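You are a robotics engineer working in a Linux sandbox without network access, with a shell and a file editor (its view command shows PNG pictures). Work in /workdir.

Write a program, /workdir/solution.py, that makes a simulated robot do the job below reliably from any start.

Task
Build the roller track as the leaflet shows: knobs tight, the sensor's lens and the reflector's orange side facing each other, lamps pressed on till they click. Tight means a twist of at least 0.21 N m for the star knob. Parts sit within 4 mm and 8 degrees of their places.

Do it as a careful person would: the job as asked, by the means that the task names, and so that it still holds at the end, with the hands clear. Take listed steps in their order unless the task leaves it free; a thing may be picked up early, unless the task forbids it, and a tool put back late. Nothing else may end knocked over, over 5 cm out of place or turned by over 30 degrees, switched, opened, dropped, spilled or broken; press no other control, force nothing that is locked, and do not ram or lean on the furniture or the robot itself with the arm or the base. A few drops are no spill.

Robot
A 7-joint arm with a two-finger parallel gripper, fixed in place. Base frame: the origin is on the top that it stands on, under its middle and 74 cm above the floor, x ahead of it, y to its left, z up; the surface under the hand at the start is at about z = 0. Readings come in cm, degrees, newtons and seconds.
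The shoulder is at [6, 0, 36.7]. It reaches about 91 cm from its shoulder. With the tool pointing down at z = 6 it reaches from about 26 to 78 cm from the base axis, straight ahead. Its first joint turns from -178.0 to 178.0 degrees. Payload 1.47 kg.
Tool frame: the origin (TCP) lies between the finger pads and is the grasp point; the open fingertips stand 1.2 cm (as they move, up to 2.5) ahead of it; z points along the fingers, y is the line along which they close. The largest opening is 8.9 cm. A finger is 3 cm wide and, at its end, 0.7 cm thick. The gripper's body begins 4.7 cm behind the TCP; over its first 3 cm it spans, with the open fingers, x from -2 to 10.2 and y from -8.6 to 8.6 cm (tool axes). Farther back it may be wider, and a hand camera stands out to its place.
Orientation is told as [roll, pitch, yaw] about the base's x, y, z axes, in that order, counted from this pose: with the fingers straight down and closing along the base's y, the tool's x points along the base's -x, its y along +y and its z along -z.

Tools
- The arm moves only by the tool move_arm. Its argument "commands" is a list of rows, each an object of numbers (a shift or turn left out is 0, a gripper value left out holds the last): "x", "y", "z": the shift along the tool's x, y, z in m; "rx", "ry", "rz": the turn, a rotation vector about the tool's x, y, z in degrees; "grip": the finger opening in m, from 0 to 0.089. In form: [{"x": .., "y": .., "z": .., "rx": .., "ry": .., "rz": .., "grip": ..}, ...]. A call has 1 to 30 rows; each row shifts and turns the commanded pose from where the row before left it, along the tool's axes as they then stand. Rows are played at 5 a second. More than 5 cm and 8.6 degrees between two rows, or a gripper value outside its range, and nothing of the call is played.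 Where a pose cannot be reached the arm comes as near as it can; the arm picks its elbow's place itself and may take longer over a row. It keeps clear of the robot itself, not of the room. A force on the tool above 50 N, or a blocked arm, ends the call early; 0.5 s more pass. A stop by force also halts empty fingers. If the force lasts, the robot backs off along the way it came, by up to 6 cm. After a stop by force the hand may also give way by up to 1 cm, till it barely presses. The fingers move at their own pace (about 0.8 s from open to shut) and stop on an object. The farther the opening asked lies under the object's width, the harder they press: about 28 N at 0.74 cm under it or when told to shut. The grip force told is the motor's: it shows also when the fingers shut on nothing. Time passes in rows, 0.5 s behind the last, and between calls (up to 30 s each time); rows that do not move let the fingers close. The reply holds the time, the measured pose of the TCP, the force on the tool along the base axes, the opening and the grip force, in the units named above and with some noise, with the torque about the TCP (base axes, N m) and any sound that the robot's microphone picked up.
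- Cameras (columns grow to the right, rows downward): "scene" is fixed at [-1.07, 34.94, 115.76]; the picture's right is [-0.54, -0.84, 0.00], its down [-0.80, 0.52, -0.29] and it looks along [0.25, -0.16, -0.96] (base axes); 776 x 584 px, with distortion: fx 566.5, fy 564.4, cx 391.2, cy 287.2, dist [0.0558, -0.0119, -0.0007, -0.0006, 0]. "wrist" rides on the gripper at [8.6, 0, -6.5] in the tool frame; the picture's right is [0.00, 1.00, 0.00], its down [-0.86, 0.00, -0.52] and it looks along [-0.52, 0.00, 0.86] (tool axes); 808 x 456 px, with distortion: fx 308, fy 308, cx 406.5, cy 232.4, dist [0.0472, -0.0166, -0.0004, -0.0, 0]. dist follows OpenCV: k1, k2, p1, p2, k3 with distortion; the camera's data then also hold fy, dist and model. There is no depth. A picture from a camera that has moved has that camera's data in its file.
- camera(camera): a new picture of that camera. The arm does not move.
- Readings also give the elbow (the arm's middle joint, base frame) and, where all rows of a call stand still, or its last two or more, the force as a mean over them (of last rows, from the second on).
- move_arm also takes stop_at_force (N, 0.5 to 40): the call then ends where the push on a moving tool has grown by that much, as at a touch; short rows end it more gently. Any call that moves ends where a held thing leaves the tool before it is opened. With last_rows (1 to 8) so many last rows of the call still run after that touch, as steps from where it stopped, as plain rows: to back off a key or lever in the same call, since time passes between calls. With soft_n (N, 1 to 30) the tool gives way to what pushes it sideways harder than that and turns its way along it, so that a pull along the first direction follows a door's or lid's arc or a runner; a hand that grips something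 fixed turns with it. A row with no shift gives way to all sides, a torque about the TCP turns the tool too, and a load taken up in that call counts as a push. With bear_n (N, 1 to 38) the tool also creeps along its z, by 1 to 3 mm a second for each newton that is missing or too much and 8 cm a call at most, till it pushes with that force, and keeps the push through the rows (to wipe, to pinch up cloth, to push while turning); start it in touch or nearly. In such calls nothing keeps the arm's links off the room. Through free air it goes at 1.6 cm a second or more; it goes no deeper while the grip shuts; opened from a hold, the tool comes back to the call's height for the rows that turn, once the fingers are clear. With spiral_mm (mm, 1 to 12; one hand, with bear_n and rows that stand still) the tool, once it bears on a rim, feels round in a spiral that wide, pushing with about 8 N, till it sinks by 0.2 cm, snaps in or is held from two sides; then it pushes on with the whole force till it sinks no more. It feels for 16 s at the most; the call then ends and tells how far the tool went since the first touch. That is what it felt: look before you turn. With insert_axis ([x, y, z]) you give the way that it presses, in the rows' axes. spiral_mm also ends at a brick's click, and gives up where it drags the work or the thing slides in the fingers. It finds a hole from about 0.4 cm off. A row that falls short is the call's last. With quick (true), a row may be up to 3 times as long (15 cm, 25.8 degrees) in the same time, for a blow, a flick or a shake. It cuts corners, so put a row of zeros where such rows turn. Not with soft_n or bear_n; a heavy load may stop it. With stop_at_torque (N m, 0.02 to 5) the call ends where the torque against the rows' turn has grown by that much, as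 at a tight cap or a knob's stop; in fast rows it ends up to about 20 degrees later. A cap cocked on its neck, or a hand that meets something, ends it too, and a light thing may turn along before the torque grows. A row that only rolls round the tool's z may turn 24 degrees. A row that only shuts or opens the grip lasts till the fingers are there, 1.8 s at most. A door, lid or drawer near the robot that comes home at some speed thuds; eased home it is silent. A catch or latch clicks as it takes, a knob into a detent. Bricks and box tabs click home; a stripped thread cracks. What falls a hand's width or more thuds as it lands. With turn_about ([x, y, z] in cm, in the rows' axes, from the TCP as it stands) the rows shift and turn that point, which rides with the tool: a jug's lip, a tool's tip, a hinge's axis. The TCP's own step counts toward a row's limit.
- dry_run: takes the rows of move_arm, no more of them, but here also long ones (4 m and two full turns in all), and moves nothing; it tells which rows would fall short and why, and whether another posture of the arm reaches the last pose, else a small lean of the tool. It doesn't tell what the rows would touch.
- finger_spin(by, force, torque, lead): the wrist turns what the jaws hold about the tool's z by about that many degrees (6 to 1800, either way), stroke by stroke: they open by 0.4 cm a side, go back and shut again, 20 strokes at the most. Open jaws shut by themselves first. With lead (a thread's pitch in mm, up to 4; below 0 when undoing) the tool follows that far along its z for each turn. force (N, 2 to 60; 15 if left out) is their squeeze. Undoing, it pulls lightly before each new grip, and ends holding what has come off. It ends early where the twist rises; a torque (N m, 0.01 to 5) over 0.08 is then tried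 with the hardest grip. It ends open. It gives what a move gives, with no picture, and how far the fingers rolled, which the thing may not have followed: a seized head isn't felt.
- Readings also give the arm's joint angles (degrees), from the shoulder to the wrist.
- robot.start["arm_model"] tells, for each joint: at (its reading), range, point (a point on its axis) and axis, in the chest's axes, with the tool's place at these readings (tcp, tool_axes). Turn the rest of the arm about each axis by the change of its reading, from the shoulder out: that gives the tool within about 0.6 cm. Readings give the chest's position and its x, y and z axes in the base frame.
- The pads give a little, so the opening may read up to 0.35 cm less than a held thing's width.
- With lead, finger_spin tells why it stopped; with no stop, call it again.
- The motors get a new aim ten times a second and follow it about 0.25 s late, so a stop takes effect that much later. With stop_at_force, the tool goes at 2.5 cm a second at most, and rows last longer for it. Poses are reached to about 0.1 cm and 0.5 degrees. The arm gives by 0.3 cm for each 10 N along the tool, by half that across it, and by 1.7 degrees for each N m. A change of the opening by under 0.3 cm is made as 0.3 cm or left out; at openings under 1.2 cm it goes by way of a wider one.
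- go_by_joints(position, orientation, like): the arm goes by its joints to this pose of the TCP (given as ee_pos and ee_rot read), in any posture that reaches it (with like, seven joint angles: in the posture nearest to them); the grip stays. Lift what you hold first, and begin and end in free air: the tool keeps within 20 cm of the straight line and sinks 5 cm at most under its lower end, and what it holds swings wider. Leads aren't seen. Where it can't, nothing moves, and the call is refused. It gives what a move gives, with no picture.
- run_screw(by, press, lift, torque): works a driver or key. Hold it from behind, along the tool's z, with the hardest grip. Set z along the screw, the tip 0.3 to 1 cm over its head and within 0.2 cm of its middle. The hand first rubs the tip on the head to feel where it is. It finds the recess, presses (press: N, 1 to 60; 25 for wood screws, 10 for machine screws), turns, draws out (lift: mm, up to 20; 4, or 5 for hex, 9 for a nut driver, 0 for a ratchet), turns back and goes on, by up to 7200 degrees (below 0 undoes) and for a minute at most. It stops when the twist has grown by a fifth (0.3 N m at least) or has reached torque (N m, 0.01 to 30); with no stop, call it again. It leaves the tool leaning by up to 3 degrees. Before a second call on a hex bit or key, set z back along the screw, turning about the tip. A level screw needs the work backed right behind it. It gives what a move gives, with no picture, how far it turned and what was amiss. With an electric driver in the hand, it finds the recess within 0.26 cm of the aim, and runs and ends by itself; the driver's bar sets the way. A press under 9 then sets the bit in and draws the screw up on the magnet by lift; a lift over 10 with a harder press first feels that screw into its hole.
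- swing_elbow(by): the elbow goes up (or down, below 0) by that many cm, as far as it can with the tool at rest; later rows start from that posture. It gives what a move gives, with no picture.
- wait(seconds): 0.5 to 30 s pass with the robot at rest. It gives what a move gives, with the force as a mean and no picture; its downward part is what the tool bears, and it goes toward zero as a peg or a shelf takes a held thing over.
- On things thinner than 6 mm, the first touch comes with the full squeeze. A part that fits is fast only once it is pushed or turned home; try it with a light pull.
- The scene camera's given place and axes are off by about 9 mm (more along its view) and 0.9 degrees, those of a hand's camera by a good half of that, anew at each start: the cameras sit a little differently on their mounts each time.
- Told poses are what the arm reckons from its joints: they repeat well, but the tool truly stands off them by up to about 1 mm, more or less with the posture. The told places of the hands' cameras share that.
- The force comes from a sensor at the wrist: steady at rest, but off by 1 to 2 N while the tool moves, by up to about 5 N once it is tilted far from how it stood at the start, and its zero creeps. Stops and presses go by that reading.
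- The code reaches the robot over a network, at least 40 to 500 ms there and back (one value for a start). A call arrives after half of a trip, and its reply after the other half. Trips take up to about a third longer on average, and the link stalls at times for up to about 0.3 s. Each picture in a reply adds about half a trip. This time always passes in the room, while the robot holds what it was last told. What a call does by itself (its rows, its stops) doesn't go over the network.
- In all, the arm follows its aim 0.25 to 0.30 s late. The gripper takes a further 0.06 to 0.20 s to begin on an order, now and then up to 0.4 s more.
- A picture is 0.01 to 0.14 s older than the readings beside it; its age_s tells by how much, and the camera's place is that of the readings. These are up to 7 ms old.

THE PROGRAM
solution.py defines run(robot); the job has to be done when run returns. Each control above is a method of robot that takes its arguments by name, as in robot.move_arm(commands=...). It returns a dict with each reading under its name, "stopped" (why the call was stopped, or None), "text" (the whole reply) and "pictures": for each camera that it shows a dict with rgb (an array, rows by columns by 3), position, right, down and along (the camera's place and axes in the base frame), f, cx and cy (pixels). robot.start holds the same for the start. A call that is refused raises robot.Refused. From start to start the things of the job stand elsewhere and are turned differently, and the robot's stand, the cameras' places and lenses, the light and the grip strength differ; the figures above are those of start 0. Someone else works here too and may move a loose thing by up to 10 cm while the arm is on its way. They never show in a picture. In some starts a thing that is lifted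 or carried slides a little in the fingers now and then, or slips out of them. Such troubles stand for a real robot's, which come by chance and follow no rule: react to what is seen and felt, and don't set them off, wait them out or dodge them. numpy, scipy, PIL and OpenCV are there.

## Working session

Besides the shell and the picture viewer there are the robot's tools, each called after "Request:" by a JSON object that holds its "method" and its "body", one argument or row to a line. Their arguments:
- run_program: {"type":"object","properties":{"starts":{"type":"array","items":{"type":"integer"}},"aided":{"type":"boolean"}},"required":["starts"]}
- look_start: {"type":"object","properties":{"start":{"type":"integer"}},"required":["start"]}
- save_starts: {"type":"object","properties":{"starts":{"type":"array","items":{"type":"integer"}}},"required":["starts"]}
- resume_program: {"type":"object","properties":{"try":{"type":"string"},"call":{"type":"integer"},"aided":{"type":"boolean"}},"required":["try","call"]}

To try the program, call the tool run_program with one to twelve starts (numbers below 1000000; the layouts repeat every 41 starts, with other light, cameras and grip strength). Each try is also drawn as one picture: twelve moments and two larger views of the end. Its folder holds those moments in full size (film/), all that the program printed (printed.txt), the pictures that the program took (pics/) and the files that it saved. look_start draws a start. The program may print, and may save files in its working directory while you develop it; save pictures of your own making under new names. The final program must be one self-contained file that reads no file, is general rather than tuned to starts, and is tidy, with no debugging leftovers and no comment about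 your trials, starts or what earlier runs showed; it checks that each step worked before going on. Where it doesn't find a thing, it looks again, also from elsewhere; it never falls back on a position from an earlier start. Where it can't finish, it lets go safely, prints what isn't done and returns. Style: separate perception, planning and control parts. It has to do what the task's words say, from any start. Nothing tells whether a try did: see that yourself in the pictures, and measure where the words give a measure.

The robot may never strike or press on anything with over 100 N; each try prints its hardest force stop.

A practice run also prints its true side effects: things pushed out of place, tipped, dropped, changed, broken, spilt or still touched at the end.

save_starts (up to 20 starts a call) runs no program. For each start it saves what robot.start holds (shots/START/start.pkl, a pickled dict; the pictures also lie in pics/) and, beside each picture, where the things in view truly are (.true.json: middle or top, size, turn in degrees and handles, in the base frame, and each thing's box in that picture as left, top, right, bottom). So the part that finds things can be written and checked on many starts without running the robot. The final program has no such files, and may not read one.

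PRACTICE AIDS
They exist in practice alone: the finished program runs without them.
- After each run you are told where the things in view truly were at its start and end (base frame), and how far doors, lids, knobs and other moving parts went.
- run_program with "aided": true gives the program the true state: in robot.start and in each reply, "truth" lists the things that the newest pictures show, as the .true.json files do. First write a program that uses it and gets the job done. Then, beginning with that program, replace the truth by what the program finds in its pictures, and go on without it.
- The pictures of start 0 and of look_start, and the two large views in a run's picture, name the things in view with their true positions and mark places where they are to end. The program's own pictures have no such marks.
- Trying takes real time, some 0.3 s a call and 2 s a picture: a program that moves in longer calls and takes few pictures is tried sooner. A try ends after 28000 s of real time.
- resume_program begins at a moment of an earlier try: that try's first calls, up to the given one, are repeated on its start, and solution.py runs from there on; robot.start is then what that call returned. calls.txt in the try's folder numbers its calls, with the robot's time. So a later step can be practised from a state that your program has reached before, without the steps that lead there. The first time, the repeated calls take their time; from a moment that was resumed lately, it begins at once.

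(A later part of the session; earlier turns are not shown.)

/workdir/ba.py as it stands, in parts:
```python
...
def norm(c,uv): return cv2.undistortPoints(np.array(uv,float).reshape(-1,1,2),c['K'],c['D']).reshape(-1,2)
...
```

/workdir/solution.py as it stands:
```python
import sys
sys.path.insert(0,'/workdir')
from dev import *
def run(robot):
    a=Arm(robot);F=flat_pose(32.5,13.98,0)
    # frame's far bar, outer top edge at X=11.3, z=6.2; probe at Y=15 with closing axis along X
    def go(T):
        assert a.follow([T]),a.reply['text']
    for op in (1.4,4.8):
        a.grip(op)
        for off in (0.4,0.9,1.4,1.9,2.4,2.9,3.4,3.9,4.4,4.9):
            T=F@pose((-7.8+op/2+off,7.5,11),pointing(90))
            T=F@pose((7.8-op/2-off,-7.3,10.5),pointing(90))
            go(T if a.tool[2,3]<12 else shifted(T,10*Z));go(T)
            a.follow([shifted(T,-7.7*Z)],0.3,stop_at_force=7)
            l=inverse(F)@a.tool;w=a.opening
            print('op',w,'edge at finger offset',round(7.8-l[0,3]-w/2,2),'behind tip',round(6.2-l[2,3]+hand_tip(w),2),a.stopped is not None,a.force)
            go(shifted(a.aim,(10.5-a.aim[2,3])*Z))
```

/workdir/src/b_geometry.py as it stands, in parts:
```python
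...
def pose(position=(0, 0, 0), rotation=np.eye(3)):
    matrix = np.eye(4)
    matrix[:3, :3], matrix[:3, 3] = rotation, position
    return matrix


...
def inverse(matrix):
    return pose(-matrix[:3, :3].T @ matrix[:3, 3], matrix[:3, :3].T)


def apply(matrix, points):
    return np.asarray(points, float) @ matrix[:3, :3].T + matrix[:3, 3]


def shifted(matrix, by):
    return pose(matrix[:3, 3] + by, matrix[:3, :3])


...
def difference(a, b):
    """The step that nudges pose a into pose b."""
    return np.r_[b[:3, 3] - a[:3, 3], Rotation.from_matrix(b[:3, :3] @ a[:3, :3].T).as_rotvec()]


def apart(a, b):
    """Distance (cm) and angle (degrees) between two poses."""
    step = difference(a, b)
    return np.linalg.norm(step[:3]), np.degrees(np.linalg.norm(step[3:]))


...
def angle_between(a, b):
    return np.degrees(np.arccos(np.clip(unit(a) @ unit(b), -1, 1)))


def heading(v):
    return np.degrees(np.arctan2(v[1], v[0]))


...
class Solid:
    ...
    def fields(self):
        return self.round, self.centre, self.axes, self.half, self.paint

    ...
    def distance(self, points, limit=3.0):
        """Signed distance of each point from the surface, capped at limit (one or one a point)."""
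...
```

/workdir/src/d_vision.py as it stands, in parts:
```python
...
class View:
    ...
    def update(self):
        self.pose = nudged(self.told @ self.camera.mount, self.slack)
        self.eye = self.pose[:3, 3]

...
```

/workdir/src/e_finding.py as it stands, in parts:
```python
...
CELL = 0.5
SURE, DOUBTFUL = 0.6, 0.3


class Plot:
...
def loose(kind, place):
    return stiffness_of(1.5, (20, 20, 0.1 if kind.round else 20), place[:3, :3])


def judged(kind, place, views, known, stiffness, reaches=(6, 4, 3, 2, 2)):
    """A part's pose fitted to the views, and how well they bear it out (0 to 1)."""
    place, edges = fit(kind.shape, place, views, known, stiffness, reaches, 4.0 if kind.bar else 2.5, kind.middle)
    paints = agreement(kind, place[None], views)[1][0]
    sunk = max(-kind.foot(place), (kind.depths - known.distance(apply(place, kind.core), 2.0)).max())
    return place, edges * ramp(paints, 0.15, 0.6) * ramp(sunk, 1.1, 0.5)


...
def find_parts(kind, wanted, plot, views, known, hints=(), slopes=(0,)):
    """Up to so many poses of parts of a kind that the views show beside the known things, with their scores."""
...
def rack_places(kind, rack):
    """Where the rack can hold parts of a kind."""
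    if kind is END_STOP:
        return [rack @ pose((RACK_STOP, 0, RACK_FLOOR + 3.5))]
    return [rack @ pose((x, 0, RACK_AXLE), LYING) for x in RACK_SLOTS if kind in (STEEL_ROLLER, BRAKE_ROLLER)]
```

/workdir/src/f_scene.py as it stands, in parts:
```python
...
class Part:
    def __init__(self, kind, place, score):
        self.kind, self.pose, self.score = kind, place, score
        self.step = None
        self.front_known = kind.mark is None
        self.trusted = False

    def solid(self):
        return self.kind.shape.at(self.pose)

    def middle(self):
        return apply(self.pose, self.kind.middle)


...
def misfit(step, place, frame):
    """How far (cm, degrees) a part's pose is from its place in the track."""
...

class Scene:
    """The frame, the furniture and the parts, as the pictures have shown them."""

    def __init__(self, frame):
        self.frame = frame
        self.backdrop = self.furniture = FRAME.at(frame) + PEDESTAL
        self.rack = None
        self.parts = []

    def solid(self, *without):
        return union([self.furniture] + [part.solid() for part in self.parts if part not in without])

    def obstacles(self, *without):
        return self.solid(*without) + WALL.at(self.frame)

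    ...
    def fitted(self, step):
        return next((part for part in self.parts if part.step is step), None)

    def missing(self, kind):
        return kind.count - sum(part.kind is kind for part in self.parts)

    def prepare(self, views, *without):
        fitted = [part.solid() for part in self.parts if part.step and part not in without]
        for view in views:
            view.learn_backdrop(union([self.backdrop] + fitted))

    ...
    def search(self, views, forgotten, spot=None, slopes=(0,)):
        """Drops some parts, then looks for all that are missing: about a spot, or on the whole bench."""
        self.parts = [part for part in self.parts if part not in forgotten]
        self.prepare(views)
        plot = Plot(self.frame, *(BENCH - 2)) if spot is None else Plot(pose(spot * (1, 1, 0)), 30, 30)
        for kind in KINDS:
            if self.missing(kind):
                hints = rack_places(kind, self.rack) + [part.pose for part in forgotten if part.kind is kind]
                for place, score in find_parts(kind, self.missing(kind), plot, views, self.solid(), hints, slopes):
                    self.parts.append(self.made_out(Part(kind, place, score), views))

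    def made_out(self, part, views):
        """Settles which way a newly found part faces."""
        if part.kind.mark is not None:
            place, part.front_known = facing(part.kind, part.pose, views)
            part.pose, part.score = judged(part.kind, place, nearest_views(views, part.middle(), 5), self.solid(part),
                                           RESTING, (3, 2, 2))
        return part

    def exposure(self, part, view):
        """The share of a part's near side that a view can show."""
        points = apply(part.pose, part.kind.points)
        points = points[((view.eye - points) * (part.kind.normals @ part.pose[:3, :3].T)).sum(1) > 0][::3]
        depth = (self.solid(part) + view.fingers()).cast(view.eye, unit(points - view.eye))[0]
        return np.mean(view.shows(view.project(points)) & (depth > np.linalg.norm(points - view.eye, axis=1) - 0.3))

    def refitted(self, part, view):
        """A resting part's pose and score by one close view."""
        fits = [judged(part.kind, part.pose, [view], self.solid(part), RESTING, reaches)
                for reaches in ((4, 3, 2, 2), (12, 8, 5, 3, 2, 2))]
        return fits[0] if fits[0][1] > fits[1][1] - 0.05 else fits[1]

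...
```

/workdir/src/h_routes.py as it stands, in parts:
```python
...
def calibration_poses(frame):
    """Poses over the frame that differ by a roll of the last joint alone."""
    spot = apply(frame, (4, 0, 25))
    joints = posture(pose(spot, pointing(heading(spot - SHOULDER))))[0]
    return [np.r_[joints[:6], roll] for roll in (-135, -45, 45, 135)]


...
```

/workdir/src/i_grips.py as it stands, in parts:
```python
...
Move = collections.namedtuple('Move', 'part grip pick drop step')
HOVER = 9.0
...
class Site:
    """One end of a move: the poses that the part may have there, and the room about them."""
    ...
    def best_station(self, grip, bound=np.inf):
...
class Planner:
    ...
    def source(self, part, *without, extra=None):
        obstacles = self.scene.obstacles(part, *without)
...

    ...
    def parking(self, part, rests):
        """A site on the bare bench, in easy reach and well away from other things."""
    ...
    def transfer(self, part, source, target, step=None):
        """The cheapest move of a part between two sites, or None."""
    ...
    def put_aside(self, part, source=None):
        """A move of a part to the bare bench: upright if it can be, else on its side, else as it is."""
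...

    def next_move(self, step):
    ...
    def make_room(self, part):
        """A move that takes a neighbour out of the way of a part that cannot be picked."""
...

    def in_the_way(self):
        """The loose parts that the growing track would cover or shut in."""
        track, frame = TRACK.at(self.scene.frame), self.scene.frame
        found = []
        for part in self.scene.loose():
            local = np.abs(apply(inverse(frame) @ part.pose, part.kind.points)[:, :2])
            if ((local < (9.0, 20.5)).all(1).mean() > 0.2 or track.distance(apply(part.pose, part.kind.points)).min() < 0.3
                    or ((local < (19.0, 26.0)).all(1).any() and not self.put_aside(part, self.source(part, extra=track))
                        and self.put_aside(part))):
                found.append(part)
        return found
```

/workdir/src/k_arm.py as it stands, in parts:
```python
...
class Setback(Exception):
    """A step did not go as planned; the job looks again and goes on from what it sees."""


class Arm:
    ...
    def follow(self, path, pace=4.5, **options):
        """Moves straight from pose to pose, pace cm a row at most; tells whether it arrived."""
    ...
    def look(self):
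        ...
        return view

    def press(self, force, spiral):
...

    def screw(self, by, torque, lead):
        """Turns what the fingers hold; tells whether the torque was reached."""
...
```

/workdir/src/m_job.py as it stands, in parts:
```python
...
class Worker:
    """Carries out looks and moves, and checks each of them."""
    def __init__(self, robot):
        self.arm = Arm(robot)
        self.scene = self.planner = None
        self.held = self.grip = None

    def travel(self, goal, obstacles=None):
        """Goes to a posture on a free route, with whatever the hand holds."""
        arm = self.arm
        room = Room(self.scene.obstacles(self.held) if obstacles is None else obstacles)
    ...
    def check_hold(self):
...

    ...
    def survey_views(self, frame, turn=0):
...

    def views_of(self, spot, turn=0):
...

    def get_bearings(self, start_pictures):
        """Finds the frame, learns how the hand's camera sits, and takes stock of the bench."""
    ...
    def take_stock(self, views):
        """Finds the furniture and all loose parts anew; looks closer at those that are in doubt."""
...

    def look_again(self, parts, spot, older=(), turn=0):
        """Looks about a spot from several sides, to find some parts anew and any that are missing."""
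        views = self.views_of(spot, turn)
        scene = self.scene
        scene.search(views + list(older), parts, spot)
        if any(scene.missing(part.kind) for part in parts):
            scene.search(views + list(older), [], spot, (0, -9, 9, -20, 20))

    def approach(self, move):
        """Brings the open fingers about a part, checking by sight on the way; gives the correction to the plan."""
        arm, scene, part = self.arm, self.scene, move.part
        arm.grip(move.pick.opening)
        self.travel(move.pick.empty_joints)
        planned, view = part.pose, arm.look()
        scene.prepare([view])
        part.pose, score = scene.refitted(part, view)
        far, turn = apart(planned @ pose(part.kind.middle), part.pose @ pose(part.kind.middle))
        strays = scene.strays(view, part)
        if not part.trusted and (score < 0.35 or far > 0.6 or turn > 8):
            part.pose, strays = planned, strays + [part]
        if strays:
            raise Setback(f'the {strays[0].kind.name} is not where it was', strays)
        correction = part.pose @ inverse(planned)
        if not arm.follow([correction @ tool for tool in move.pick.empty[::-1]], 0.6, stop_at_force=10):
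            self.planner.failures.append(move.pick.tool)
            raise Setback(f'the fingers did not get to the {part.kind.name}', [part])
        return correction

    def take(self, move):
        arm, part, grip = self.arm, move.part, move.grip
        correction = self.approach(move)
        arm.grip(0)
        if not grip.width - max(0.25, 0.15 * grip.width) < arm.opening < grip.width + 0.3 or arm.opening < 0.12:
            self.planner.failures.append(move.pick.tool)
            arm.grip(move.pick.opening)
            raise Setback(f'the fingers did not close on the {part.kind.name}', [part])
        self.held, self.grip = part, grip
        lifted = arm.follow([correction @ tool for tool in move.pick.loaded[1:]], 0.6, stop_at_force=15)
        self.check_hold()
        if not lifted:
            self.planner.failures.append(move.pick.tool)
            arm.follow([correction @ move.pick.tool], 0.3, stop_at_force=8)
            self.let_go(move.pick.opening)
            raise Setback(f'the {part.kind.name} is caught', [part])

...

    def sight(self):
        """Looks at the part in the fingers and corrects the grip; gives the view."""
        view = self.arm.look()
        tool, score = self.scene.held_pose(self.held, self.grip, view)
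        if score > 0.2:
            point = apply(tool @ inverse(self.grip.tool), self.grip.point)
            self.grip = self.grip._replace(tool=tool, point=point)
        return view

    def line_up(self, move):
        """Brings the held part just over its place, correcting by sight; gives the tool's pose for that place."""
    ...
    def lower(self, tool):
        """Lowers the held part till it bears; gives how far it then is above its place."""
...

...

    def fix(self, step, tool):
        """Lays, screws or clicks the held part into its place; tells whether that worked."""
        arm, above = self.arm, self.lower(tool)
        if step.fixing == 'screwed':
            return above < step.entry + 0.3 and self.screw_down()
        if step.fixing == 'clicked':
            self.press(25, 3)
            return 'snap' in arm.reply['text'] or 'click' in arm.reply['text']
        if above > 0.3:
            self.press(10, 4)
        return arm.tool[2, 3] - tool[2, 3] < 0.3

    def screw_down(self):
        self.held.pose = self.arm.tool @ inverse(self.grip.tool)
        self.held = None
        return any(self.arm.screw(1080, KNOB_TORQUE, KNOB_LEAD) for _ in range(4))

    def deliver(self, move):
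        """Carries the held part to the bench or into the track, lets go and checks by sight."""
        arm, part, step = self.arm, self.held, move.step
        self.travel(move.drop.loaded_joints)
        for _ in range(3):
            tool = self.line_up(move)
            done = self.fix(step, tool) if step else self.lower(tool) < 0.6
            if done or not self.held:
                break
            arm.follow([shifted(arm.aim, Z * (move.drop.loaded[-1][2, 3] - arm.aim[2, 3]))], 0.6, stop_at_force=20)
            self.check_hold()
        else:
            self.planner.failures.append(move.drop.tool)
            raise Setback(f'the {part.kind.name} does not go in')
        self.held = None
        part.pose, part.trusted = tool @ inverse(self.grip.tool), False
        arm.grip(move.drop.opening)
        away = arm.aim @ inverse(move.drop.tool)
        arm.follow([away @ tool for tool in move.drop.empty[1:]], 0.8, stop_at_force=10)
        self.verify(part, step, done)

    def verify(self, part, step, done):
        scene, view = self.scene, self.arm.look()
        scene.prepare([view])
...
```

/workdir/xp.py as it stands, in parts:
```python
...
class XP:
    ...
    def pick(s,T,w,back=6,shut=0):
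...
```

```bash
cd /workdir && ls runs/019_start0 runs/019_start0/pics; head -3 runs/019_start0/calls.txt | cut -c1-200; df -h /workdir | tail -1; du -sh runs
python3 - <<'EOF'
s=open('/workdir/src/k_arm.py').read()
s=s.replace('''    """A step did not go as planned; the job looks again and goes on from what it sees."""
''','''    """Something did not go as planned; the job looks again at the parts in doubt and goes on from what it sees."""

    def __init__(self, what, doubtful=()):
        super().__init__(what)
        self.doubtful = list(doubtful)
''')
open('/workdir/src/k_arm.py','w').write(s)
s=open('/workdir/src/f_scene.py').read()
s=s.replace("        self.trusted = False\n","        self.trusted = self.clear = False\n")
s=s.replace('''class Scene:''','''def sits(step, place, frame):
    far, turn = misfit(step, place, frame)
    return far < 0.35 and turn < 6


class Scene:''')
s=s.replace('''                hints = rack_places(kind, self.rack) + [part.pose for part in forgotten if part.kind is kind]
                for place, score in find_parts(kind, self.missing(kind), plot, views, self.solid(), hints, slopes):
                    self.parts.append(self.made_out(Part(kind, place, score), views))
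''','''                hints = [part.pose for part in forgotten if part.kind is kind] + rack_places(kind, self.rack)
                hints += [self.frame @ step.place for step in STEPS if step.kind is kind]
                for place, score in find_parts(kind, self.missing(kind), plot, views, self.solid(), hints, slopes):
                    part = self.made_out(Part(kind, place, score), views)
                    part.trusted = any(old.kind is kind and np.linalg.norm(old.middle() - part.middle()) < 0.4
                                       for old in forgotten if old.doubted)
                    self.parts.append(part)

    def displaced(self, views):
        """The fitted parts that the views do not show in their places."""
        found = []
        for part in self.parts:
            good = [view for view in views if part.step and self.exposure(part, view) > 0.4]
            if len(good) > 1:
                self.prepare(good, part)
                place, score = judged(part.kind, part.pose, good, self.solid(part), loose(part.kind, part.pose), (4, 3, 2))
                if score < 0.2 or not sits(part.step, place, self.frame):
                    found.append(part)
        return found
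''')
s=s.replace("self.trusted = self.clear = False","self.doubted = self.trusted = self.clear = False")
s=s.replace("        points = points[((view.eye - points) * (part.kind.normals @ part.pose[:3, :3].T)).sum(1) > 0][::3]\n","        points = points[((view.eye - points) * (part.kind.normals @ part.pose[:3, :3].T)).sum(1) > 0][::2]\n")
open('/workdir/src/f_scene.py','w').write(s)

s=open('/workdir/src/i_grips.py').read()
old=s[s.index("    def in_the_way("):]
new='''    def in_the_way(self, part):
        """Whether the growing track would cover a loose part or shut it in."""
        track, points = TRACK.at(self.scene.frame), apply(part.pose, part.kind.points)
        local = np.abs(apply(inverse(self.scene.frame), points)[:, :2])
        if (local < (9.0, 20.5)).all(1).mean() > 0.2 or track.distance(points).min() < 0.3:
            return True
        return (local < (19.0, 26.0)).all(1).any() and not self.put_aside(part, self.source(part, extra=track))

    def clearing_move(self):
        """A move that frees the frame of a loose part, if one is needed and can be made."""
        for part in self.scene.loose():
            if not part.clear:
                move = self.in_the_way(part) and (self.put_aside(part) or self.make_room(part))
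                if move:
                    return move
                part.clear = True
        return None

    def regrip(self, part, step):
        """A move that takes a part where it sits in the track, to fix it there."""
        site = Site(part.kind, [part.pose], [0.0], self.scene.obstacles(part), self.failures, [[np.eye(4)] * 2], step.lean)
        return self.transfer(part, site, site, step)
'''
s=s.replace(old,new)
open('/workdir/src/i_grips.py','w').write(s)

s=open('/workdir/src/m_job.py').read()
s=s.replace('''        self.held = self.grip = None

''','''        self.held = self.grip = None
        self.way_out = []
        self.fixed = set()

''',1)
old=s[s.index("    def look_again("):s.index("    def approach(")]
new='''    def look_again(self, parts, spot, older=(), turn=0):
        """Looks about a spot from several sides, to find some parts anew and any that are missing."""
        scene, views = self.scene, self.views_of(spot, turn)
        parts = parts + scene.displaced(views)
        scene.search(views + list(older), parts, spot)
        if any(scene.missing(part.kind) for part in parts):
            scene.search(views + list(older), [], spot, SLOPES)

    def withdraw(self):
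        """Leads the hand out of a tight place on the way that was planned for that."""
        way, self.way_out = self.way_out, []
        if way:
            self.arm.follow(way, 0.8, stop_at_force=20 if self.held else 10)

'''
s=s.replace(old,new)
s=s.replace('''        if strays:
            raise''','''        for stray in strays:
            stray.doubted = True
        if strays:
            raise''')
s=s.replace('''        if not arm.follow([correction @ tool for tool in move.pick.empty[::-1]], 0.6, stop_at_force=10):
''','''        way = [correction @ tool for tool in move.pick.empty]
        self.way_out = way[1:]
        if not arm.follow(way[::-1], 0.6, stop_at_force=10):
''')
old=s[s.index("    def take(self, move):"):s.index("    def sight(self):")]
new='''    def grasp(self, move):
        arm, part, grip = self.arm, move.part, move.grip
        correction = self.approach(move)
        arm.grip(0)
        if not grip.width - max(0.2, 0.15 * grip.width) < arm.opening < grip.width + 0.3:
            self.planner.failures.append(move.pick.tool)
            arm.grip(move.pick.opening)
            raise Setback(f'the fingers did not close on the {part.kind.name}', [part])
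        self.held, self.grip = part, grip
        return correction

    def take(self, move):
        arm, correction = self.arm, self.grasp(move)
        lifted = arm.follow([correction @ tool for tool in move.pick.loaded[1:]], 0.6, stop_at_force=15)
        self.check_hold()
        if not lifted:
            self.planner.failures.append(move.pick.tool)
            arm.follow([correction @ move.pick.tool], 0.3, stop_at_force=8)
            self.let_go(move.pick.opening)
            raise Setback(f'the {move.part.kind.name} is caught', [move.part])
        self.way_out = []

    def let_go(self, opening):
        part, self.held = self.held, None
        part.pose, part.doubted, part.trusted = self.arm.tool @ inverse(self.grip.tool), False, False
        self.arm.grip(opening)

'''
s=s.replace(old,new)
old=s[s.index("    def fix(self, step, tool):"):]
new='''    def fix(self, step, tool):
        """Lays, screws or clicks the held part into its place; tells whether it went in."""
        arm, above = self.arm, self.lower(tool)
        if step.fixing == 'screwed':
            if above > step.entry + 0.3:
                return False
            if any(arm.screw(1080, KNOB_TORQUE, KNOB_LEAD) for _ in range(4)):
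                self.fixed.add(step)
            return True
        if step.fixing == 'clicked':
            self.press(25, 3)
            if re.search('snap|click', arm.reply['text']) or self.holds_fast():
                self.fixed.add(step)
            return step in self.fixed
        if above > 0.3:
            self.press(10, 4)
        return arm.tool[2, 3] - tool[2, 3] < 0.3

    def holds_fast(self):
        """Whether the held part stays put under a light pull."""
        arm, start = self.arm, self.arm.tool
        arm.follow([shifted(start, 1.2 * Z)], 0.1, stop_at_force=7 + max(arm.force[2], 0))
        return arm.tool[2, 3] - start[2, 3] < 1.0

    def deliver(self, move):
        """Carries the held part to the bench or into the track, lets go and checks by sight."""
        arm, step = self.arm, move.step
        self.travel(move.drop.loaded_joints)
        for _ in range(3):
            self.way_out = move.drop.loaded[-1:]
            tool = self.line_up(move)
            if self.fix(step, tool) if step else self.lower(tool) < 0.6:
                return self.leave(move)
            self.way_out = [shifted(arm.aim, Z * (move.drop.loaded[-1][2, 3] - arm.aim[2, 3]))]
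            self.withdraw()
            self.check_hold()
        self.planner.failures.append(move.drop.tool)
        raise Setback(f'the {move.part.kind.name} does not go in')

    def leave(self, move):
        arm, scene, part, step = self.arm, self.scene, move.part, move.step
        self.let_go(move.drop.opening)
        self.way_out = [arm.aim @ inverse(move.drop.tool) @ tool for tool in move.drop.empty[1:]]
        self.withdraw()
        part.pose, view = move.drop.place, arm.look()
        scene.prepare([view])
        part.pose, score = scene.refitted(part, view)
        if score < 0.3 or (step and not self.is_done(step, part)):
            raise Setback(f'the {part.kind.name} does not sit as it should', [part])
        part.score, part.step, part.clear = max(score, SURE), step, True

    def is_done(self, step, part):
        return sits(step, part.pose, self.scene.frame) and (step.fixing == 'laid' or step in self.fixed)

    def set_down(self):
        """Gets rid of the held part: on the bare bench if it can be, else gently where the hand is."""
        part = self.held
        move = self.planner.set_down(part, self.grip)
        if move:
            with contextlib.suppress(Setback):
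                return self.deliver(move)
        if self.held:
            start = self.arm.aim
            self.arm.follow([shifted(start, -start[2, 3] * Z)], 0.3, stop_at_force=7)
            self.let_go(self.grip.width + 1.5)
            self.way_out = [shifted(self.arm.aim, HOVER * Z)]
        self.withdraw()
        raise Setback(f'the {part.kind.name} was left where the hand was', [part])


# ======================================================================================
# The job
# ======================================================================================

class Job:
    """Works through the leaflet; after a setback it looks again and goes on from what it sees."""

    def __init__(self, robot):
        self.worker = Worker(robot)
        self.start_pictures = robot.start['pictures']
        self.surveys = 0

    def open_steps(self):
        return [step for step in STEPS if not (self.worker.scene and self.worker.scene.fitted(step))]

    def survey(self):
        worker, self.surveys = self.worker, self.surveys + 1
        views = worker.survey_views(worker.scene.frame, (9, -6, 4, -10)[self.surveys % 4])
        worker.take_stock(views)
        worker.scene.search(views, [], None, SLOPES)

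    def advance(self, step):
        """Makes one move toward a step."""
        worker, scene, planner = self.worker, self.worker.scene, self.worker.planner
        for part in scene.loose(step.kind):
            far, turn = misfit(step, part.pose, scene.frame)
            if worker.is_done(step, part):
                part.step = step
                return
            move = step.fixing != 'laid' and far < step.entry + 0.3 and turn < 8 and planner.regrip(part, step)
            if move:
                worker.grasp(move)
                worker.fix(step, worker.arm.aim)
                return worker.leave(move._replace(drop=move.drop._replace(place=scene.frame @ step.place)))
        move = planner.clearing_move() or planner.next_move(step)
        if move is None:
            return self.survey()
        if not move.part.front_known:
            move.part.front_known = True
            return worker.look_again([move.part], move.part.middle(), turn=40)
        worker.take(move)
        worker.deliver(move)

    def recover(self, setback):
        worker, doubtful = self.worker, setback.doubtful
        spot = doubtful[0].middle() if doubtful else None
        if worker.held and worker.arm.opening < 0.5 * worker.grip.width:
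            doubtful, spot = [worker.held], worker.arm.tool[:3, 3] * (1, 1, 0) + 2 * Z
            worker.let_go(worker.grip.width + 1.5)
            worker.scene.parts.remove(doubtful[0])
        worker.withdraw()
        if worker.held:
            worker.set_down()
        if doubtful:
            worker.look_again(doubtful, spot)
            if any(worker.scene.missing(part.kind) for part in doubtful):
                self.survey()

    def attempt(self, action, *arguments):
        """Runs an action, and recovers from it and from the recovery if need be."""
        for _ in range(4):
            try:
                return action(*arguments)
            except Setback as setback:
                print(f'Looking again: {setback}.')
                action, arguments = self.recover, (setback,)

    def build(self):
        self.worker.get_bearings(self.start_pictures)
        if any(map(self.worker.scene.missing, KINDS)):
            self.survey()
        tries = collections.Counter()
        while self.open_steps() and self.surveys < 8:
            step = self.open_steps()[0]
            tries[step] += 1
            if tries[step] > 20:
                break
            self.attempt(self.advance, step)
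            if not self.open_steps():
                self.attempt(self.worker.look_again, [], apply(self.worker.scene.frame, (0, 0, 6)))

    def finish(self):
        """Leaves the hand empty and clear of the work, and tells what is not done."""
        worker = self.worker
        with contextlib.suppress(Setback):
            worker.withdraw()
            if worker.held:
                worker.set_down()
        if worker.scene:
            with contextlib.suppress(Setback):
                worker.travel(calibration_poses(shifted(worker.scene.frame, 8 * Z))[1])
        left = self.open_steps()
        print('Not done: ' + ', '.join(step.name for step in left) + '.' if left else 'The roller track is built.')


def run(robot):
    job = Job(robot)
    try:
        job.build()
    except (Setback, robot.Refused) as trouble:
        print(f'Stopped: {trouble}.')
    job.finish()
'''
s=s.replace(old,new)
open('/workdir/src/m_job.py','w').write(s)
s=open('/workdir/src/i_grips.py').read()
s+='''
    def set_down(self, part, grip):
        """A move that puts a held part on the bare bench, or None."""
        stations = (self.parking(part, [rest]).best_station(grip) for rest in part.kind.rests)
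        drop = next(filter(None, stations), None)
        return drop and Move(part, grip, None, drop, None)
'''
open('/workdir/src/i_grips.py','w').write(s)
s=open('/workdir/src/e_finding.py').read()
s=s.replace("SURE, DOUBTFUL = 0.6, 0.3\n","SURE, DOUBTFUL = 0.6, 0.3\nSLOPES = (0, -9, 9, -20, 20)\n")
open('/workdir/src/e_finding.py','w').write(s)
EOF
cat > hooks.py <<'EOF'
"""dev logging: exec'd after the sources. Writes log.txt and state/*.pkl in the cwd."""
import os,pickle,time as _time,traceback as _tb
class _L: f=None;t=0;calls=0;pics=0;w=None;truth=None
def log(*a):
    if _L.f is None: _L.f=open('log.txt','w');os.makedirs('state',exist_ok=True)
    print(f'{_L.t:6.0f} #{_L.calls:<4}',*[np.round(x,2) if isinstance(x,(float,np.floating,np.ndarray)) else x for x in a],file=_L.f,flush=True)
def loc(p):
    return apply(inverse(_L.w.scene.frame),p) if _L.w and _L.w.scene else p
class Proxy:
    def __init__(s,r): s.r=r;s.start=r.start;s.Refused=r.Refused
    def __getattr__(s,n):
        def f(**k):
            try: rep=getattr(s.r,n)(**k)
            except s.r.Refused as e: _L.calls+=1;log('   REFUSED',n,str(e)[:150]);raise
            _L.calls+=1;_L.t=rep.get('t',_L.t)
            if n=='camera': _L.truth=rep.get('truth')
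            if 'ee_pos' in rep:
                tx=rep['text'];h=re.findall(r'heard[^|\n]*',tx)
                if rep['stopped'] or h or n=='finger_spin' or 'bear_n' in k:
                    log('     ',n,{a:b for a,b in k.items() if a not in('commands','like','position','orientation','insert_axis')},loc(np.array(rep['ee_pos'])),'w',rep['width'],'F',rep['wrist_force'],str(rep['stopped'])[:90],h,re.findall(r'fingers rolled[^|]*\| strokes[^|]*',tx), tx[-200:].replace('\n',' ') if 'bear_n' in k else '')
            return rep
        return f
def _wrap(cls,name,before=None,after=None):
    o=getattr(cls,name)
    def f(self,*a,**k):
        if before: before(self,*a,**k)
        t=_time.process_time();r=o(self,*a,**k)
        if after: after(self,r,_time.process_time()-t,*a,**k)
        return r
    setattr(cls,name,f)
def dumpstate(tag,view=None):
    w=_L.w;sc=w.scene
    d=dict(tag=tag,call=_L.calls,mount=w.arm.camera.mount,grey=w.arm.camera.grey,seat=w.arm.seat,joints=w.arm.joints,opening=w.arm.opening,truth=_L.truth,fixed=[STEPS.index(s) for s in w.fixed])
    if view: d['view']=dict(told=view.told,tool=view.tool,opening=view.opening,focal=view.focal,middle=view.middle,bend=view.bend)
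    if sc: d.update(frame=sc.frame,furniture=sc.furniture.fields(),backdrop=sc.backdrop.fields(),rack=sc.rack,parts=[(p.kind.name,p.pose,p.score,p.step and STEPS.index(p.step)) for p in sc.parts],
        held=sc.parts.index(w.held) if w.held in sc.parts else None,grip=w.grip and tuple(w.grip),failures=w.planner.failures)
    pickle.dump(d,open(f'state/{_L.calls:04d}_{tag}.pkl','wb'))
def _lean(T): return int(round(angle_between(T[:3,2],-Z)))
def _mv(m): return 'None' if not m else f"{m.part.kind.name} at {np.round(loc(m.part.middle()),1)} -> {m.step.name if m.step else np.round(loc(m.drop.place[:3,3]),0)} lean {_lean(m.pick.tool) if m.pick else '-'},{_lean(m.drop.tool)} cost {m.grip.cost:.1f},{m.pick.cost if m.pick else 0:.1f},{m.drop.cost:.1f} op {m.pick.opening if m.pick else 0:.1f},{m.drop.opening:.1f} ways {len(m.pick.loaded) if m.pick else 0}"
def _terr(kind,P):
    c=[np.array(t['centre']) for t in (_L.truth or []) if kind.name.split()[-1] in t['name']] if isinstance(_L.truth,list) else []
    d=min((apply(P,kind.middle)-x for x in c),key=np.linalg.norm,default=None)
    return '' if d is None or np.linalg.norm(d)>3 else f'err {np.round(d,2)}'
_wrap(Worker,'__init__',after=lambda s,r,t,*a:setattr(_L,'w',s))
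_wrap(Arm,'look',after=lambda s,r,t:dumpstate('look',r))
_wrap(Job,'advance',before=lambda s,st:(log('ADVANCE',st.name),dumpstate('advance')))
_wrap(Job,'recover',before=lambda s,e:(log('SETBACK',str(e),[(p.kind.name,np.round(loc(p.middle()),1)) for p in e.doubtful]),dumpstate('setback')))
_wrap(Job,'survey',before=lambda s:log('SURVEY'))
_wrap(Worker,'look_again',before=lambda s,parts,spot,*a,**k:log(' look_again',[p.kind.name for p in parts],loc(spot)))
_wrap(Worker,'approach',before=lambda s,m:log(' MOVE',_mv(m)))
_wrap(Worker,'grasp',after=lambda s,r,t,m:log('  grasped w',s.arm.opening))
_wrap(Worker,'set_down',before=lambda s:log(' set_down'))
_wrap(Worker,'lower',after=lambda s,r,t,tool:log('  lowered, above',r))
_wrap(Planner,'next_move',after=lambda s,r,t,st:(t>5 or not r) and log(' planned',bool(r),'cpu',t))
_wrap(Scene,'search',before=lambda s,*a,**k:setattr(s,'_old',list(s.parts)),after=lambda s,r,t,v,*a,**k:log('  search',len(v),'views cpu',t,[(p.kind.name,np.round(loc(p.middle()),1).tolist(),round(float(p.pose[2,2]),2),round(float(p.score),2))+(() if p.front_known else ('front?',)) for p in s.parts if p not in s._old],'MISSING' if any(map(s.missing,KINDS)) else '',[k.name for k in KINDS if s.missing(k)]))
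_wrap(Scene,'displaced',after=lambda s,r,t,v:r and log('  DISPLACED',[p.step.name for p in r]))
def _rf(s,r,t,p,v):
    if sys._getframe(2).f_code.co_name in('approach','leave','grasp') or r[1]<.3: log('  refit',sys._getframe(2).f_code.co_name,p.kind.name,'score',r[1],'moved',np.array(apart(p.pose@pose(p.kind.middle),r[0]@pose(p.kind.middle))),_terr(p.kind,r[0]))
_wrap(Scene,'refitted',after=_rf)
def _hp(s,r,t,p,g,v):
    d=difference(pose(),inverse(r[0])@g.tool);pt=apply(inverse(r[0]),g.point)-apply(inverse(g.tool),g.point)
    log('  held score',r[1],'shift',pt,'turn',np.degrees(d[3:]),_terr(p.kind,v.tool@inverse(r[0])))
_wrap(Scene,'held_pose',after=_hp)
_wrap(Scene,'frame_near',after=lambda s,r,t,st,v,h:log('  frame',(r@st.place)[:3,3]-(s.frame@st.place)[:3,3],np.degrees(difference(s.frame,r)[3:])))
_run=run
def run(robot):
    np.set_printoptions(precision=2,suppress=True,linewidth=250)
    log('start')
    try: _run(Proxy(robot))
    except Exception: log(_tb.format_exc());raise
    log('END frame',_L.w.scene.frame[:3,3],heading(_L.w.scene.frame[:3,0]))
EOF
cat > build.py <<'EOF'
import glob,sys
s=''.join(open(f).read() for f in sorted(glob.glob('/workdir/src/*.py')))
if 'dev' in sys.argv: s+='\nimport sys\n'+open('/workdir/hooks.py').read()+''.join(open(f).read() for f in sys.argv[2:])
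open('/workdir/solution.py','w').write(s)
EOF
python3 build.py dev && python3 -m pyflakes solution.py 2>/dev/null | head; ./py -c "import solution"; cat runs/019_start0/pics/*.json | head -c 600; ls shots/0/pics; head -c 500 shots/0/pics/*wrist.true.json
```

```text
runs/019_start0:
calls.txt
film
film.png
pics
printed.txt
solution.py

runs/019_start0/pics:
000_scene.json
000_scene.png
000_wrist.json
000_wrist.png
001_wrist.json
001_wrist.png
1 0.1 s camera
2 1.7 s move_arm
3 4.7 s move_arm
/dev/vda        252G  2.0G   80G   3% /
459M	runs
{"position": [-1.07, 34.94, 115.76], "right": [-0.5448, -0.8386, 0.0], "down": [-0.8016, 0.5208, -0.2936], "along": [0.2462, -0.16, -0.9559], "f": 566.5, "cx": 391.2, "cy": 287.2, "fy": 564.4, "dist": [0.0558, -0.0119, -0.0007, -0.0006, 0], "model": "radial", "age_s": 0.021}{"position": [37.02, 7.6, 46.27], "right": [-0.0031, 1.0, 0.0014], "down": [0.8536, 0.002, 0.5208], "along": [0.5209, 0.0029, -0.8536], "f": 308.0, "cx": 406.5, "cy": 232.4, "fy": 308.0, "dist": [0.0472, -0.0166, -0.0004, -0.0, 0], "model": "radial", "age_s": 0.041}{"position": [37.02, 7.59, 46.26], "right": [-0.0029, 1.0, 000_scene.json
000_scene.png
000_scene.true.json
000_wrist.json
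000_wrist.png
000_wrist.true.json
{"time_s": 0.0, "things": [{"name": "steel roller", "centre": [21.5, 42.9, 1.2], "size": [2.5, 17.6, 2.5], "yaw": 27.0, "tilt": 70, "foot_top_z": [-0.4, 2.8]}, {"name": "steel roller", "centre": [32.1, 51.7, 2.4], "size": [2.5, 17.6, 2.5], "yaw": -5.0, "tilt": 0, "foot_top_z": [1.1, 3.6]}, {"name": "steel roller", "centre": [40.5, 51.0, 2.4], "size": [2.5, 17.6, 2.5], "yaw": -5.0, "tilt": 0, "foot_top_z": [1.1, 3.6], "box": [686, 49, 823, 82]}, {"name": "steel roller", "centre": [44.7, 50.6, 2.4
```

Request:
{"method": "run_program", "body": {
  "starts": [0,1,3,8],
  "aided": true
}}

```text
start 0: the program ran to its end; ended at 587 s after 379 calls; force stops 0; side effects: none; picture: runs/020_start0/film.png
truly, at the start (base frame, cm): steel roller middle [21.5, 42.9, 1.2], turned 27.0 degrees; steel roller middle [32.1, 51.7, 2.4], turned -5.0 degrees; steel roller middle [40.5, 51.0, 2.4], turned -5.0 degrees; steel roller middle [44.7, 50.6, 2.4], turned -5.0 degrees; steel roller middle [53.0, 49.8, 2.4], turned -5.0 degrees; steel roller middle [57.2, 49.5, 2.4], turned -5.0 degrees; brake roller middle [36.3, 51.3, 2.4], turned -5.0 degrees; brake roller middle [48.8, 50.2, 2.4], turned -5.0 degrees; end stop middle [60.6, 49.2, 4.3], turned -5.0 degrees; guide rail middle [35.5, -11.7, 1.2], turned 0.0 degrees; guide rail middle [34.1, -18.2, 1.2], turned 1.0 degrees; parcel sensor middle [20.2, -33.4, 5.2], turned -61.0 degrees; reflector middle [28.4, -28.3, 5.2], turned 174.0 degrees; star knob middle [38.9, -31.0, 2.7], turned -119.0 degrees; star knob middle [14.6, -25.6, 2.7], turned 64.0 degrees; star knob middle [57.5, -13.9, 1.5], turned -133.0 degrees
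truly, at the end (base frame, cm): steel roller middle [32.4, 31.8, 5.3], turned -90.0 degrees; steel roller middle [32.5, 27.2, 5.3], turned -90.0 degrees; steel roller middle [32.5, 22.6, 5.3], turned -90.0 degrees; steel roller middle [32.5, 18.0, 5.3], turned -90.0 degrees; steel roller middle [32.6, 13.4, 5.3], turned -90.0 degrees; steel roller middle [32.5, 8.8, 5.3], turned -90.0 degrees; brake roller middle [32.6, 4.2, 5.3], turned -90.0 degrees; brake roller middle [32.5, -0.4, 5.3], turned -90.0 degrees; end stop middle [32.5, -4.5, 6.5], turned 90.0 degrees; guide rail middle [42.1, 15.6, 7.4], turned 90.0 degrees; guide rail middle [23.0, 15.8, 7.4], turned -90.0 degrees; parcel sensor middle [20.2, -33.4, 5.2], turned -61.0 degrees; reflector middle [28.4, -28.3, 5.2], turned 174.0 degrees; star knob middle [14.7, -25.6, 2.7], turned -17.0 degrees; star knob middle [52.3, -18.1, 1.5], turned -89.0 degrees; star knob middle [36.4, -14.4, 1.5], turned -89.0 degrees
Looking again: the arm did not get through.
Looking again: the arm did not get through.
Looking again: the arm did not get through.
Looking again: the arm did not get through.
Looking again: the arm did not get through.
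Looking again: the arm did not get through.
Looking again: the arm did not get through.
Looking again: the arm did not get through.
Looking again: the arm did not get through.
Looking again: the arm did not get through.
Looking again: the arm did not get through.
Looking again: the arm did not get through.
Looking again: the arm did not get through.
Looking again: the arm did not get through.
Looking again: the arm did not get through.
Looking again: the arm did not get through.
Looking again: the arm did not get through.
Looking again: the arm did not get through.
Not done: star knob 1, star knob 2, star knob 3, star knob 4, reflector, sensor, green lamp, red lamp.

start 1: the program ran to its end; ended at 1319 s after 740 calls; force stops 0; side effects: none; picture: runs/020_start1/film.png
truly, at the start (base frame, cm): steel roller middle [19.8, 44.5, 2.4], turned 3.0 degrees; steel roller middle [24.0, 44.7, 2.4], turned 3.0 degrees; steel roller middle [9.5, 43.8, 1.2], turned 158.0 degrees; steel roller middle [36.6, 45.3, 2.4], turned 3.0 degrees; steel roller middle [45.0, 45.7, 2.4], turned 3.0 degrees; steel roller middle [59.5, 48.2, 1.2], turned 12.0 degrees; brake roller middle [13.8, 29.4, 1.4], turned -97.0 degrees; brake roller middle [40.8, 45.5, 2.4], turned 3.0 degrees; end stop middle [52.6, 46.1, 4.3], turned 3.0 degrees; guide rail middle [29.7, -17.2, 1.2], turned 2.0 degrees; guide rail middle [35.5, -22.9, 1.2], turned 0.0 degrees; parcel sensor middle [17.3, -37.7, 1.0], turned -62.0 degrees; reflector middle [41.6, -42.6, 4.0], turned 20.0 degrees; star knob middle [47.2, -43.8, 1.5], turned -47.0 degrees; star knob middle [36.5, -45.8, 1.5], turned 118.0 degrees; star knob middle [47.0, -1.3, 1.5], turned 87.0 degrees
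truly, at the end (base frame, cm): steel roller middle [32.5, 17.7, 5.3], turned -90.0 degrees; steel roller middle [32.6, 26.8, 5.3], turned -90.0 degrees; steel roller middle [32.6, 8.5, 5.3], turned 90.0 degrees; steel roller middle [32.6, 22.2, 5.3], turned -90.0 degrees; steel roller middle [32.6, 13.0, 5.3], turned -90.0 degrees; steel roller middle [32.6, 3.8, 5.3], turned 90.0 degrees; brake roller middle [32.6, -0.8, 5.3], turned -90.0 degrees; brake roller middle [32.6, -5.4, 5.3], turned -90.0 degrees; end stop middle [32.6, -9.5, 6.5], turned -90.0 degrees; guide rail middle [42.2, 10.7, 7.4], turned 90.0 degrees; guide rail middle [40.5, -19.0, 1.2], turned 0.0 degrees; parcel sensor middle [17.3, -37.7, 1.0], turned -62.0 degrees; reflector middle [41.6, -42.6, 4.0], turned 20.0 degrees; star knob middle [47.2, -43.8, 1.5], turned -47.0 degrees; star knob middle [36.5, -45.8, 1.5], turned 118.0 degrees; star knob middle [0.6, 48.8, 1.5], turned 150.0 degrees
Looking again: the arm did not get through.
Looking again: the arm did not get through.
Looking again: the arm did not get through.
Looking again: the arm did not get through.
Looking again: the arm did not get through.
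Looking again: the arm did not get through.
Looking again: the arm did not get through.
Looking again: the arm did not get through.
Looking again: the arm did not get through.
Looking again: the arm did not get through.
Looking again: the arm did not get through.
Looking again: the arm did not get through.
Looking again: the arm did not get through.
Looking again: the arm did not get through.
Looking again: the arm did not get through.
Looking again: the arm did not get through.
Looking again: the arm did not get through.
Looking again: the arm did not get through.
Looking again: the arm did not get through.
Looking again: the arm did not get through.
Not done: near guide rail, star knob 1, star knob 2, star knob 3, star knob 4, reflector, sensor, green lamp, red lamp.

start 3: the program ran to its end; ended at 1361 s after 715 calls; force stops 0; side effects: none; picture: runs/020_start3/film.png
truly, at the start (base frame, cm): steel roller middle [16.3, 40.1, 2.4], turned 3.0 degrees; steel roller middle [20.5, 40.3, 2.4], turned 3.0 degrees; steel roller middle [28.9, 40.7, 2.4], turned 3.0 degrees; steel roller middle [55.6, 39.3, 1.2], turned 0.0 degrees; steel roller middle [41.4, 41.3, 2.4], turned 3.0 degrees; steel roller middle [45.6, 41.5, 2.4], turned 3.0 degrees; brake roller middle [24.7, 40.5, 2.4], turned 3.0 degrees; brake roller middle [4.8, 38.1, 1.3], turned 9.0 degrees; end stop middle [49.0, 41.6, 4.3], turned 3.0 degrees; guide rail middle [36.4, -21.4, 1.2], turned 1.0 degrees; guide rail middle [36.9, -28.7, 1.2], turned 2.0 degrees; parcel sensor middle [20.2, -46.5, 4.0], turned -111.0 degrees; reflector middle [38.5, -39.7, 5.2], turned -114.0 degrees; star knob middle [32.2, -47.6, 1.5], turned 142.0 degrees; star knob middle [33.6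, -14.7, 1.5], turned -126.0 degrees; star knob middle [9.6, -32.0, 1.5], turned 140.0 degrees
truly, at the end (base frame, cm): steel roller middle [32.5, 8.0, 5.3], turned -90.0 degrees; steel roller middle [32.6, 17.3, 5.3], turned -90.0 degrees; steel roller middle [32.5, 21.8, 5.3], turned -90.0 degrees; steel roller middle [32.5, -1.2, 5.3], turned -90.0 degrees; steel roller middle [32.6, 12.7, 5.3], turned -90.0 degrees; steel roller middle [32.4, 3.4, 5.3], turned -90.0 degrees; brake roller middle [32.5, -5.7, 5.3], turned -90.0 degrees; brake roller middle [32.6, -10.4, 5.3], turned -90.0 degrees; end stop middle [32.5, -14.5, 6.5], turned -90.0 degrees; guide rail middle [42.0, 5.6, 7.4], turned 90.0 degrees; guide rail middle [40.6, -23.9, 1.2], turned 0.0 degrees; parcel sensor middle [20.2, -46.5, 4.0], turned -111.0 degrees; reflector middle [38.5, -39.7, 5.2], turned -114.0 degrees; star knob middle [32.2, -47.6, 1.5], turned 142.0 degrees; star knob middle [5.0, -43.8, 1.5], turned 30.0 degrees; star knob middle [9.6, -32.0, 1.5], turned 140.0 degrees
Looking again: the arm did not get through.
Looking again: the arm did not get through.
Looking again: the arm did not get through.
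Looking again: the arm did not get through.
Looking again: the arm did not get through.
Looking again: the arm did not get through.
Looking again: the arm did not get through.
Looking again: the arm did not get through.
Looking again: the arm did not get through.
Looking again: the arm did not get through.
Looking again: the arm did not get through.
Looking again: the arm did not get through.
Looking again: the arm did not get through.
Looking again: the arm did not get through.
Looking again: the arm did not get through.
Looking again: the arm did not get through.
Looking again: the arm did not get through.
Looking again: the arm did not get through.
Looking again: the arm did not get through.
Looking again: the arm did not get through.
Not done: near guide rail, star knob 1, star knob 2, star knob 3, star knob 4, reflector, sensor, green lamp, red lamp.

start 8: the program ran to its end; ended at 2198 s after 822 calls; force stops 0; side effects: none; picture: runs/020_start8/film.png
truly, at the start (base frame, cm): steel roller middle [9.3, 60.0, 1.2], turned 37.0 degrees; steel roller middle [23.6, 56.7, 2.4], turned -2.0 degrees; steel roller middle [32.0, 56.4, 2.4], turned -2.0 degrees; steel roller middle [36.2, 56.2, 2.4], turned -2.0 degrees; steel roller middle [44.6, 56.0, 2.4], turned -2.0 degrees; steel roller middle [60.4, 55.6, 1.2], turned 7.0 degrees; brake roller middle [27.8, 56.5, 2.4], turned -2.0 degrees; brake roller middle [40.4, 56.1, 2.4], turned -2.0 degrees; end stop middle [52.2, 55.7, 4.3], turned -2.0 degrees; guide rail middle [33.2, -6.1, 1.2], turned 4.0 degrees; guide rail middle [37.1, -13.0, 1.2], turned -1.0 degrees; parcel sensor middle [25.3, -36.3, 4.0], turned -156.0 degrees; reflector middle [52.0, -27.4, 4.0], turned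 -158.0 degrees; star knob middle [45.8, -34.9, 1.5], turned 28.0 degrees; star knob middle [16.1, -29.9, 1.5], turned 157.0 degrees; star knob middle [52.1, -19.6, 1.5], turned -13.0 degrees
truly, at the end (base frame, cm): steel roller middle [32.6, 13.8, 5.3], turned -90.0 degrees; steel roller middle [32.6, 27.6, 5.3], turned -90.0 degrees; steel roller middle [32.6, 36.8, 5.3], turned -90.0 degrees; steel roller middle [32.6, 32.2, 5.3], turned -90.0 degrees; steel roller middle [32.6, 23.0, 5.3], turned -90.0 degrees; steel roller middle [32.7, 18.5, 5.3], turned -90.0 degrees; brake roller middle [32.5, 9.2, 5.3], turned -90.0 degrees; brake roller middle [32.5, 4.6, 5.3], turned -90.0 degrees; end stop middle [32.5, 0.5, 6.5], turned 90.0 degrees; guide rail middle [42.1, 20.8, 7.4], turned 90.0 degrees; guide rail middle [23.1, 20.7, 7.4], turned -90.0 degrees; parcel sensor middle [20.0, 15.0, 8.2], turned 90.0 degrees; reflector middle [45.1, 15.0, 8.2], turned -90.0 degrees; star knob middle [42.5, 7.2, 8.4], turned -68.0 degrees; star knob middle [22.5, 7.2, 8.4], turned 125.0 degrees; star knob middle [22.5, 34.2, 8.4], turned -92.0 degrees
Looking again: the steel roller slipped out of the fingers.
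Looking again: the guide rail slipped out of the fingers.
Looking again: the star knob slipped out of the fingers.
Looking again: the arm did not get through.
Looking again: the arm did not get through.
Looking again: the arm did not get through.
Looking again: the arm did not get through.
Looking again: the arm did not get through.
Looking again: the arm did not get through.
Looking again: the arm did not get through.
Looking again: the arm did not get through.
Looking again: the arm did not get through.
The roller track is built.
```

```bash
cd /workdir; grep -n "REFUSED" runs/020_start*/log.txt | cut -d' ' -f1,2- | sed 's/.*REFUSED//' | sort | uniq -c | sort -rn | head; grep -B6 -A6 -m1 SETBACK runs/020_start0/log.txt | cut -c1-260; echo; grep -B6 -A4 -m1 SETBACK runs/020_start1/log.txt | cut -c1-260; sed -n 1,30p runs/020_start0/log.txt | cut -c1-200
```

```text
    202  go_by_joints it found no way there; nothing moved
   558 #303    refit leave star knob score 0.61 moved [0.12 0.41] err [ 0.2  -0.06 -0.01]
   558 #303  ADVANCE star knob 1
   558 #303   MOVE star knob at [  4.  -28.4   1.5] -> [  4. -28.  -0.] lean 50,40 cost 0.7,7.0,3.5 op 4.8,4.8 ways 2
   564 #307     REFUSED go_by_joints it found no way there; nothing moved
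   564 #308     REFUSED go_by_joints it found no way there; nothing moved
   564 #309     REFUSED go_by_joints it found no way there; nothing moved
   564 #309  SETBACK the arm did not get through []
   564 #309  ADVANCE star knob 1
   564 #309   MOVE star knob at [  4.  -28.4   1.5] -> [  4. -28.  -0.] lean 50,40 cost 0.7,7.0,3.5 op 4.8,4.8 ways 2
   565 #311     REFUSED go_by_joints it found no way there; nothing moved
   565 #312     REFUSED go_by_joints it found no way there; nothing moved
   565 #313     REFUSED go_by_joints it found no way there; nothing moved
   565 #313  SETBACK the arm did not get through []

   542 #285   MOVE guide rail at [  3.  -32.    1.2] -> near guide rail lean 0,0 cost 0.3,0.4,1.9 op 2.1,2.1 ways 2
   548 #289    refit approach guide rail score 0.96 moved [0.02 0.14] err [ 0.06 -0.07 -0.  ]
   554 #291    grasped w 0.27
   562 #294     REFUSED go_by_joints it found no way there; nothing moved
   562 #295     REFUSED go_by_joints it found no way there; nothing moved
   562 #296     REFUSED go_by_joints it found no way there; nothing moved
   562 #296  SETBACK the arm did not get through []
   562 #296   set_down
   568 #298    held score 0.88 shift [ 0.06  0.02 -0.1 ] turn [ 0.07 -0.47  0.13] err [0.1  0.05 0.04]
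   570 #300    held score 0.88 shift [-0.01  0.01  0.02] turn [ 0.05  0.07 -0.03] err [ 0.04 -0.04  0.1 ]
   573 #302    held score 0.92 shift [0.   0.   0.01] turn [ 0.02  0.07 -0.03] err [ 0.07 -0.02  0.07]
     0 #0    start
    40 #38     search 16 views cpu 34.31 [('guide rail', [3.0, -25.8, 1.2], 1.0, 0.87), ('guide rail', [1.6, -32.2, 1.2], 1.0, 0.79), ('brake roller', [3.8, 37.4, 2.4], 0.0, 0.65), ('brake roller', [1
    40 #38    look_again ['end stop'] [28.04 35.24  4.69]
    79 #45     search 19 views cpu 0.87 [('end stop', [28.0, 35.2, 4.3], 1.0, 0.63)]  []
    79 #45    look_again ['sensor'] [-12.45 -47.53   5.2 ]
   102 #62     search 21 views cpu 6.09 [('sensor', [-12.6, -47.4, 5.2], 1.0, 0.48)]  []
   102 #62   ADVANCE roller 1
   102 #62    MOVE steel roller at [-11.1  28.9   1.2] -> roller 1 lean 0,0 cost 0.3,0.2,0.1 op 3.7,4.3 ways 2
   122 #68     refit approach steel roller score 0.49 moved [0.05 0.15] err [ 0.02 -0.    0.05]
   128 #70     grasped w 2.44
   135 #73     held score 0.8 shift [ 0.02  0.02 -0.03] turn [0.   0.48 0.25] err [-0.03 -0.09  0.  ]
   135 #73     frame [-0.06 -0.02 -0.  ] [ 0.   -0.    0.05]
   137 #75     held score 0.8 shift [-0.  0. -0.] turn [ 0.   -0.02  0.01] err [ 0.04 -0.05  0.05]
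   137 #75     frame [-0.07 -0.02  0.  ] [0.   0.   0.04]
   139 #77     held score 0.8 shift [ 0.03  0.01 -0.05] turn [0.   0.32 0.14] err [ 0.04 -0.07  0.08]
   139 #77     frame [-0.09 -0.03  0.01] [0.01 0.02 0.03]
   144 #79         move_arm {'stop_at_force': 7} [-0.18 17.85  7.1 ] w 2.44 F [0.0, 0.3, -1.7] stopped in row 16: the force on the tool changed by as much as was asked; the commanded po [] [] 
   144 #79     lowered, above 0.12
   150 #82     refit leave steel roller score 0.73 moved [0.16 0.06] err [ 0.05 -0.    0.01]
   150 #82   ADVANCE roller 2
   150 #82    MOVE steel roller at [-0.4 37.8  2.4] -> roller 2 lean 10,0 cost 0.3,1.0,0.5 op 3.2,3.2 ways 2
   154 #85     refit approach steel roller score 0.61 moved [0.09 0.27] err [ 0.04  0.01 -0.  ]
   160 #87     grasped w 2.48
   166 #90     held score 0.79 shift [ 0.07  0.02 -0.1 ] turn [0.   0.54 0.32] err [ 0.01 -0.05  0.08]
   166 #90     frame [-0.06 -0.06 -0.  ] [ 0.   -0.01  0.04]
   169 #92     held score 0.79 shift [-0.01  0.    0.01] turn [ 0.   -0.16  0.01] err [-0.01 -0.01  0.1 ]
   169 #92     frame [-0.07 -0.05  0.01] [0.   0.   0.05]
   171 #94     held score 0.8 shift [-0.01 -0.    0.01] turn [-0.   -0.16  0.03] err [-0.06  0.01  0.06]
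   171 #94     frame [-0.09  0.05  0.02] [ 0.   -0.    0.06]
   176 #96         move_arm {'stop_at_force': 7} [-0.18 13.28  7.04] w 2.48 F [-0.1, 0.1, 0.5] stopped in row 16: the force on the tool changed by as much as was asked; the commanded po [] [] 
```

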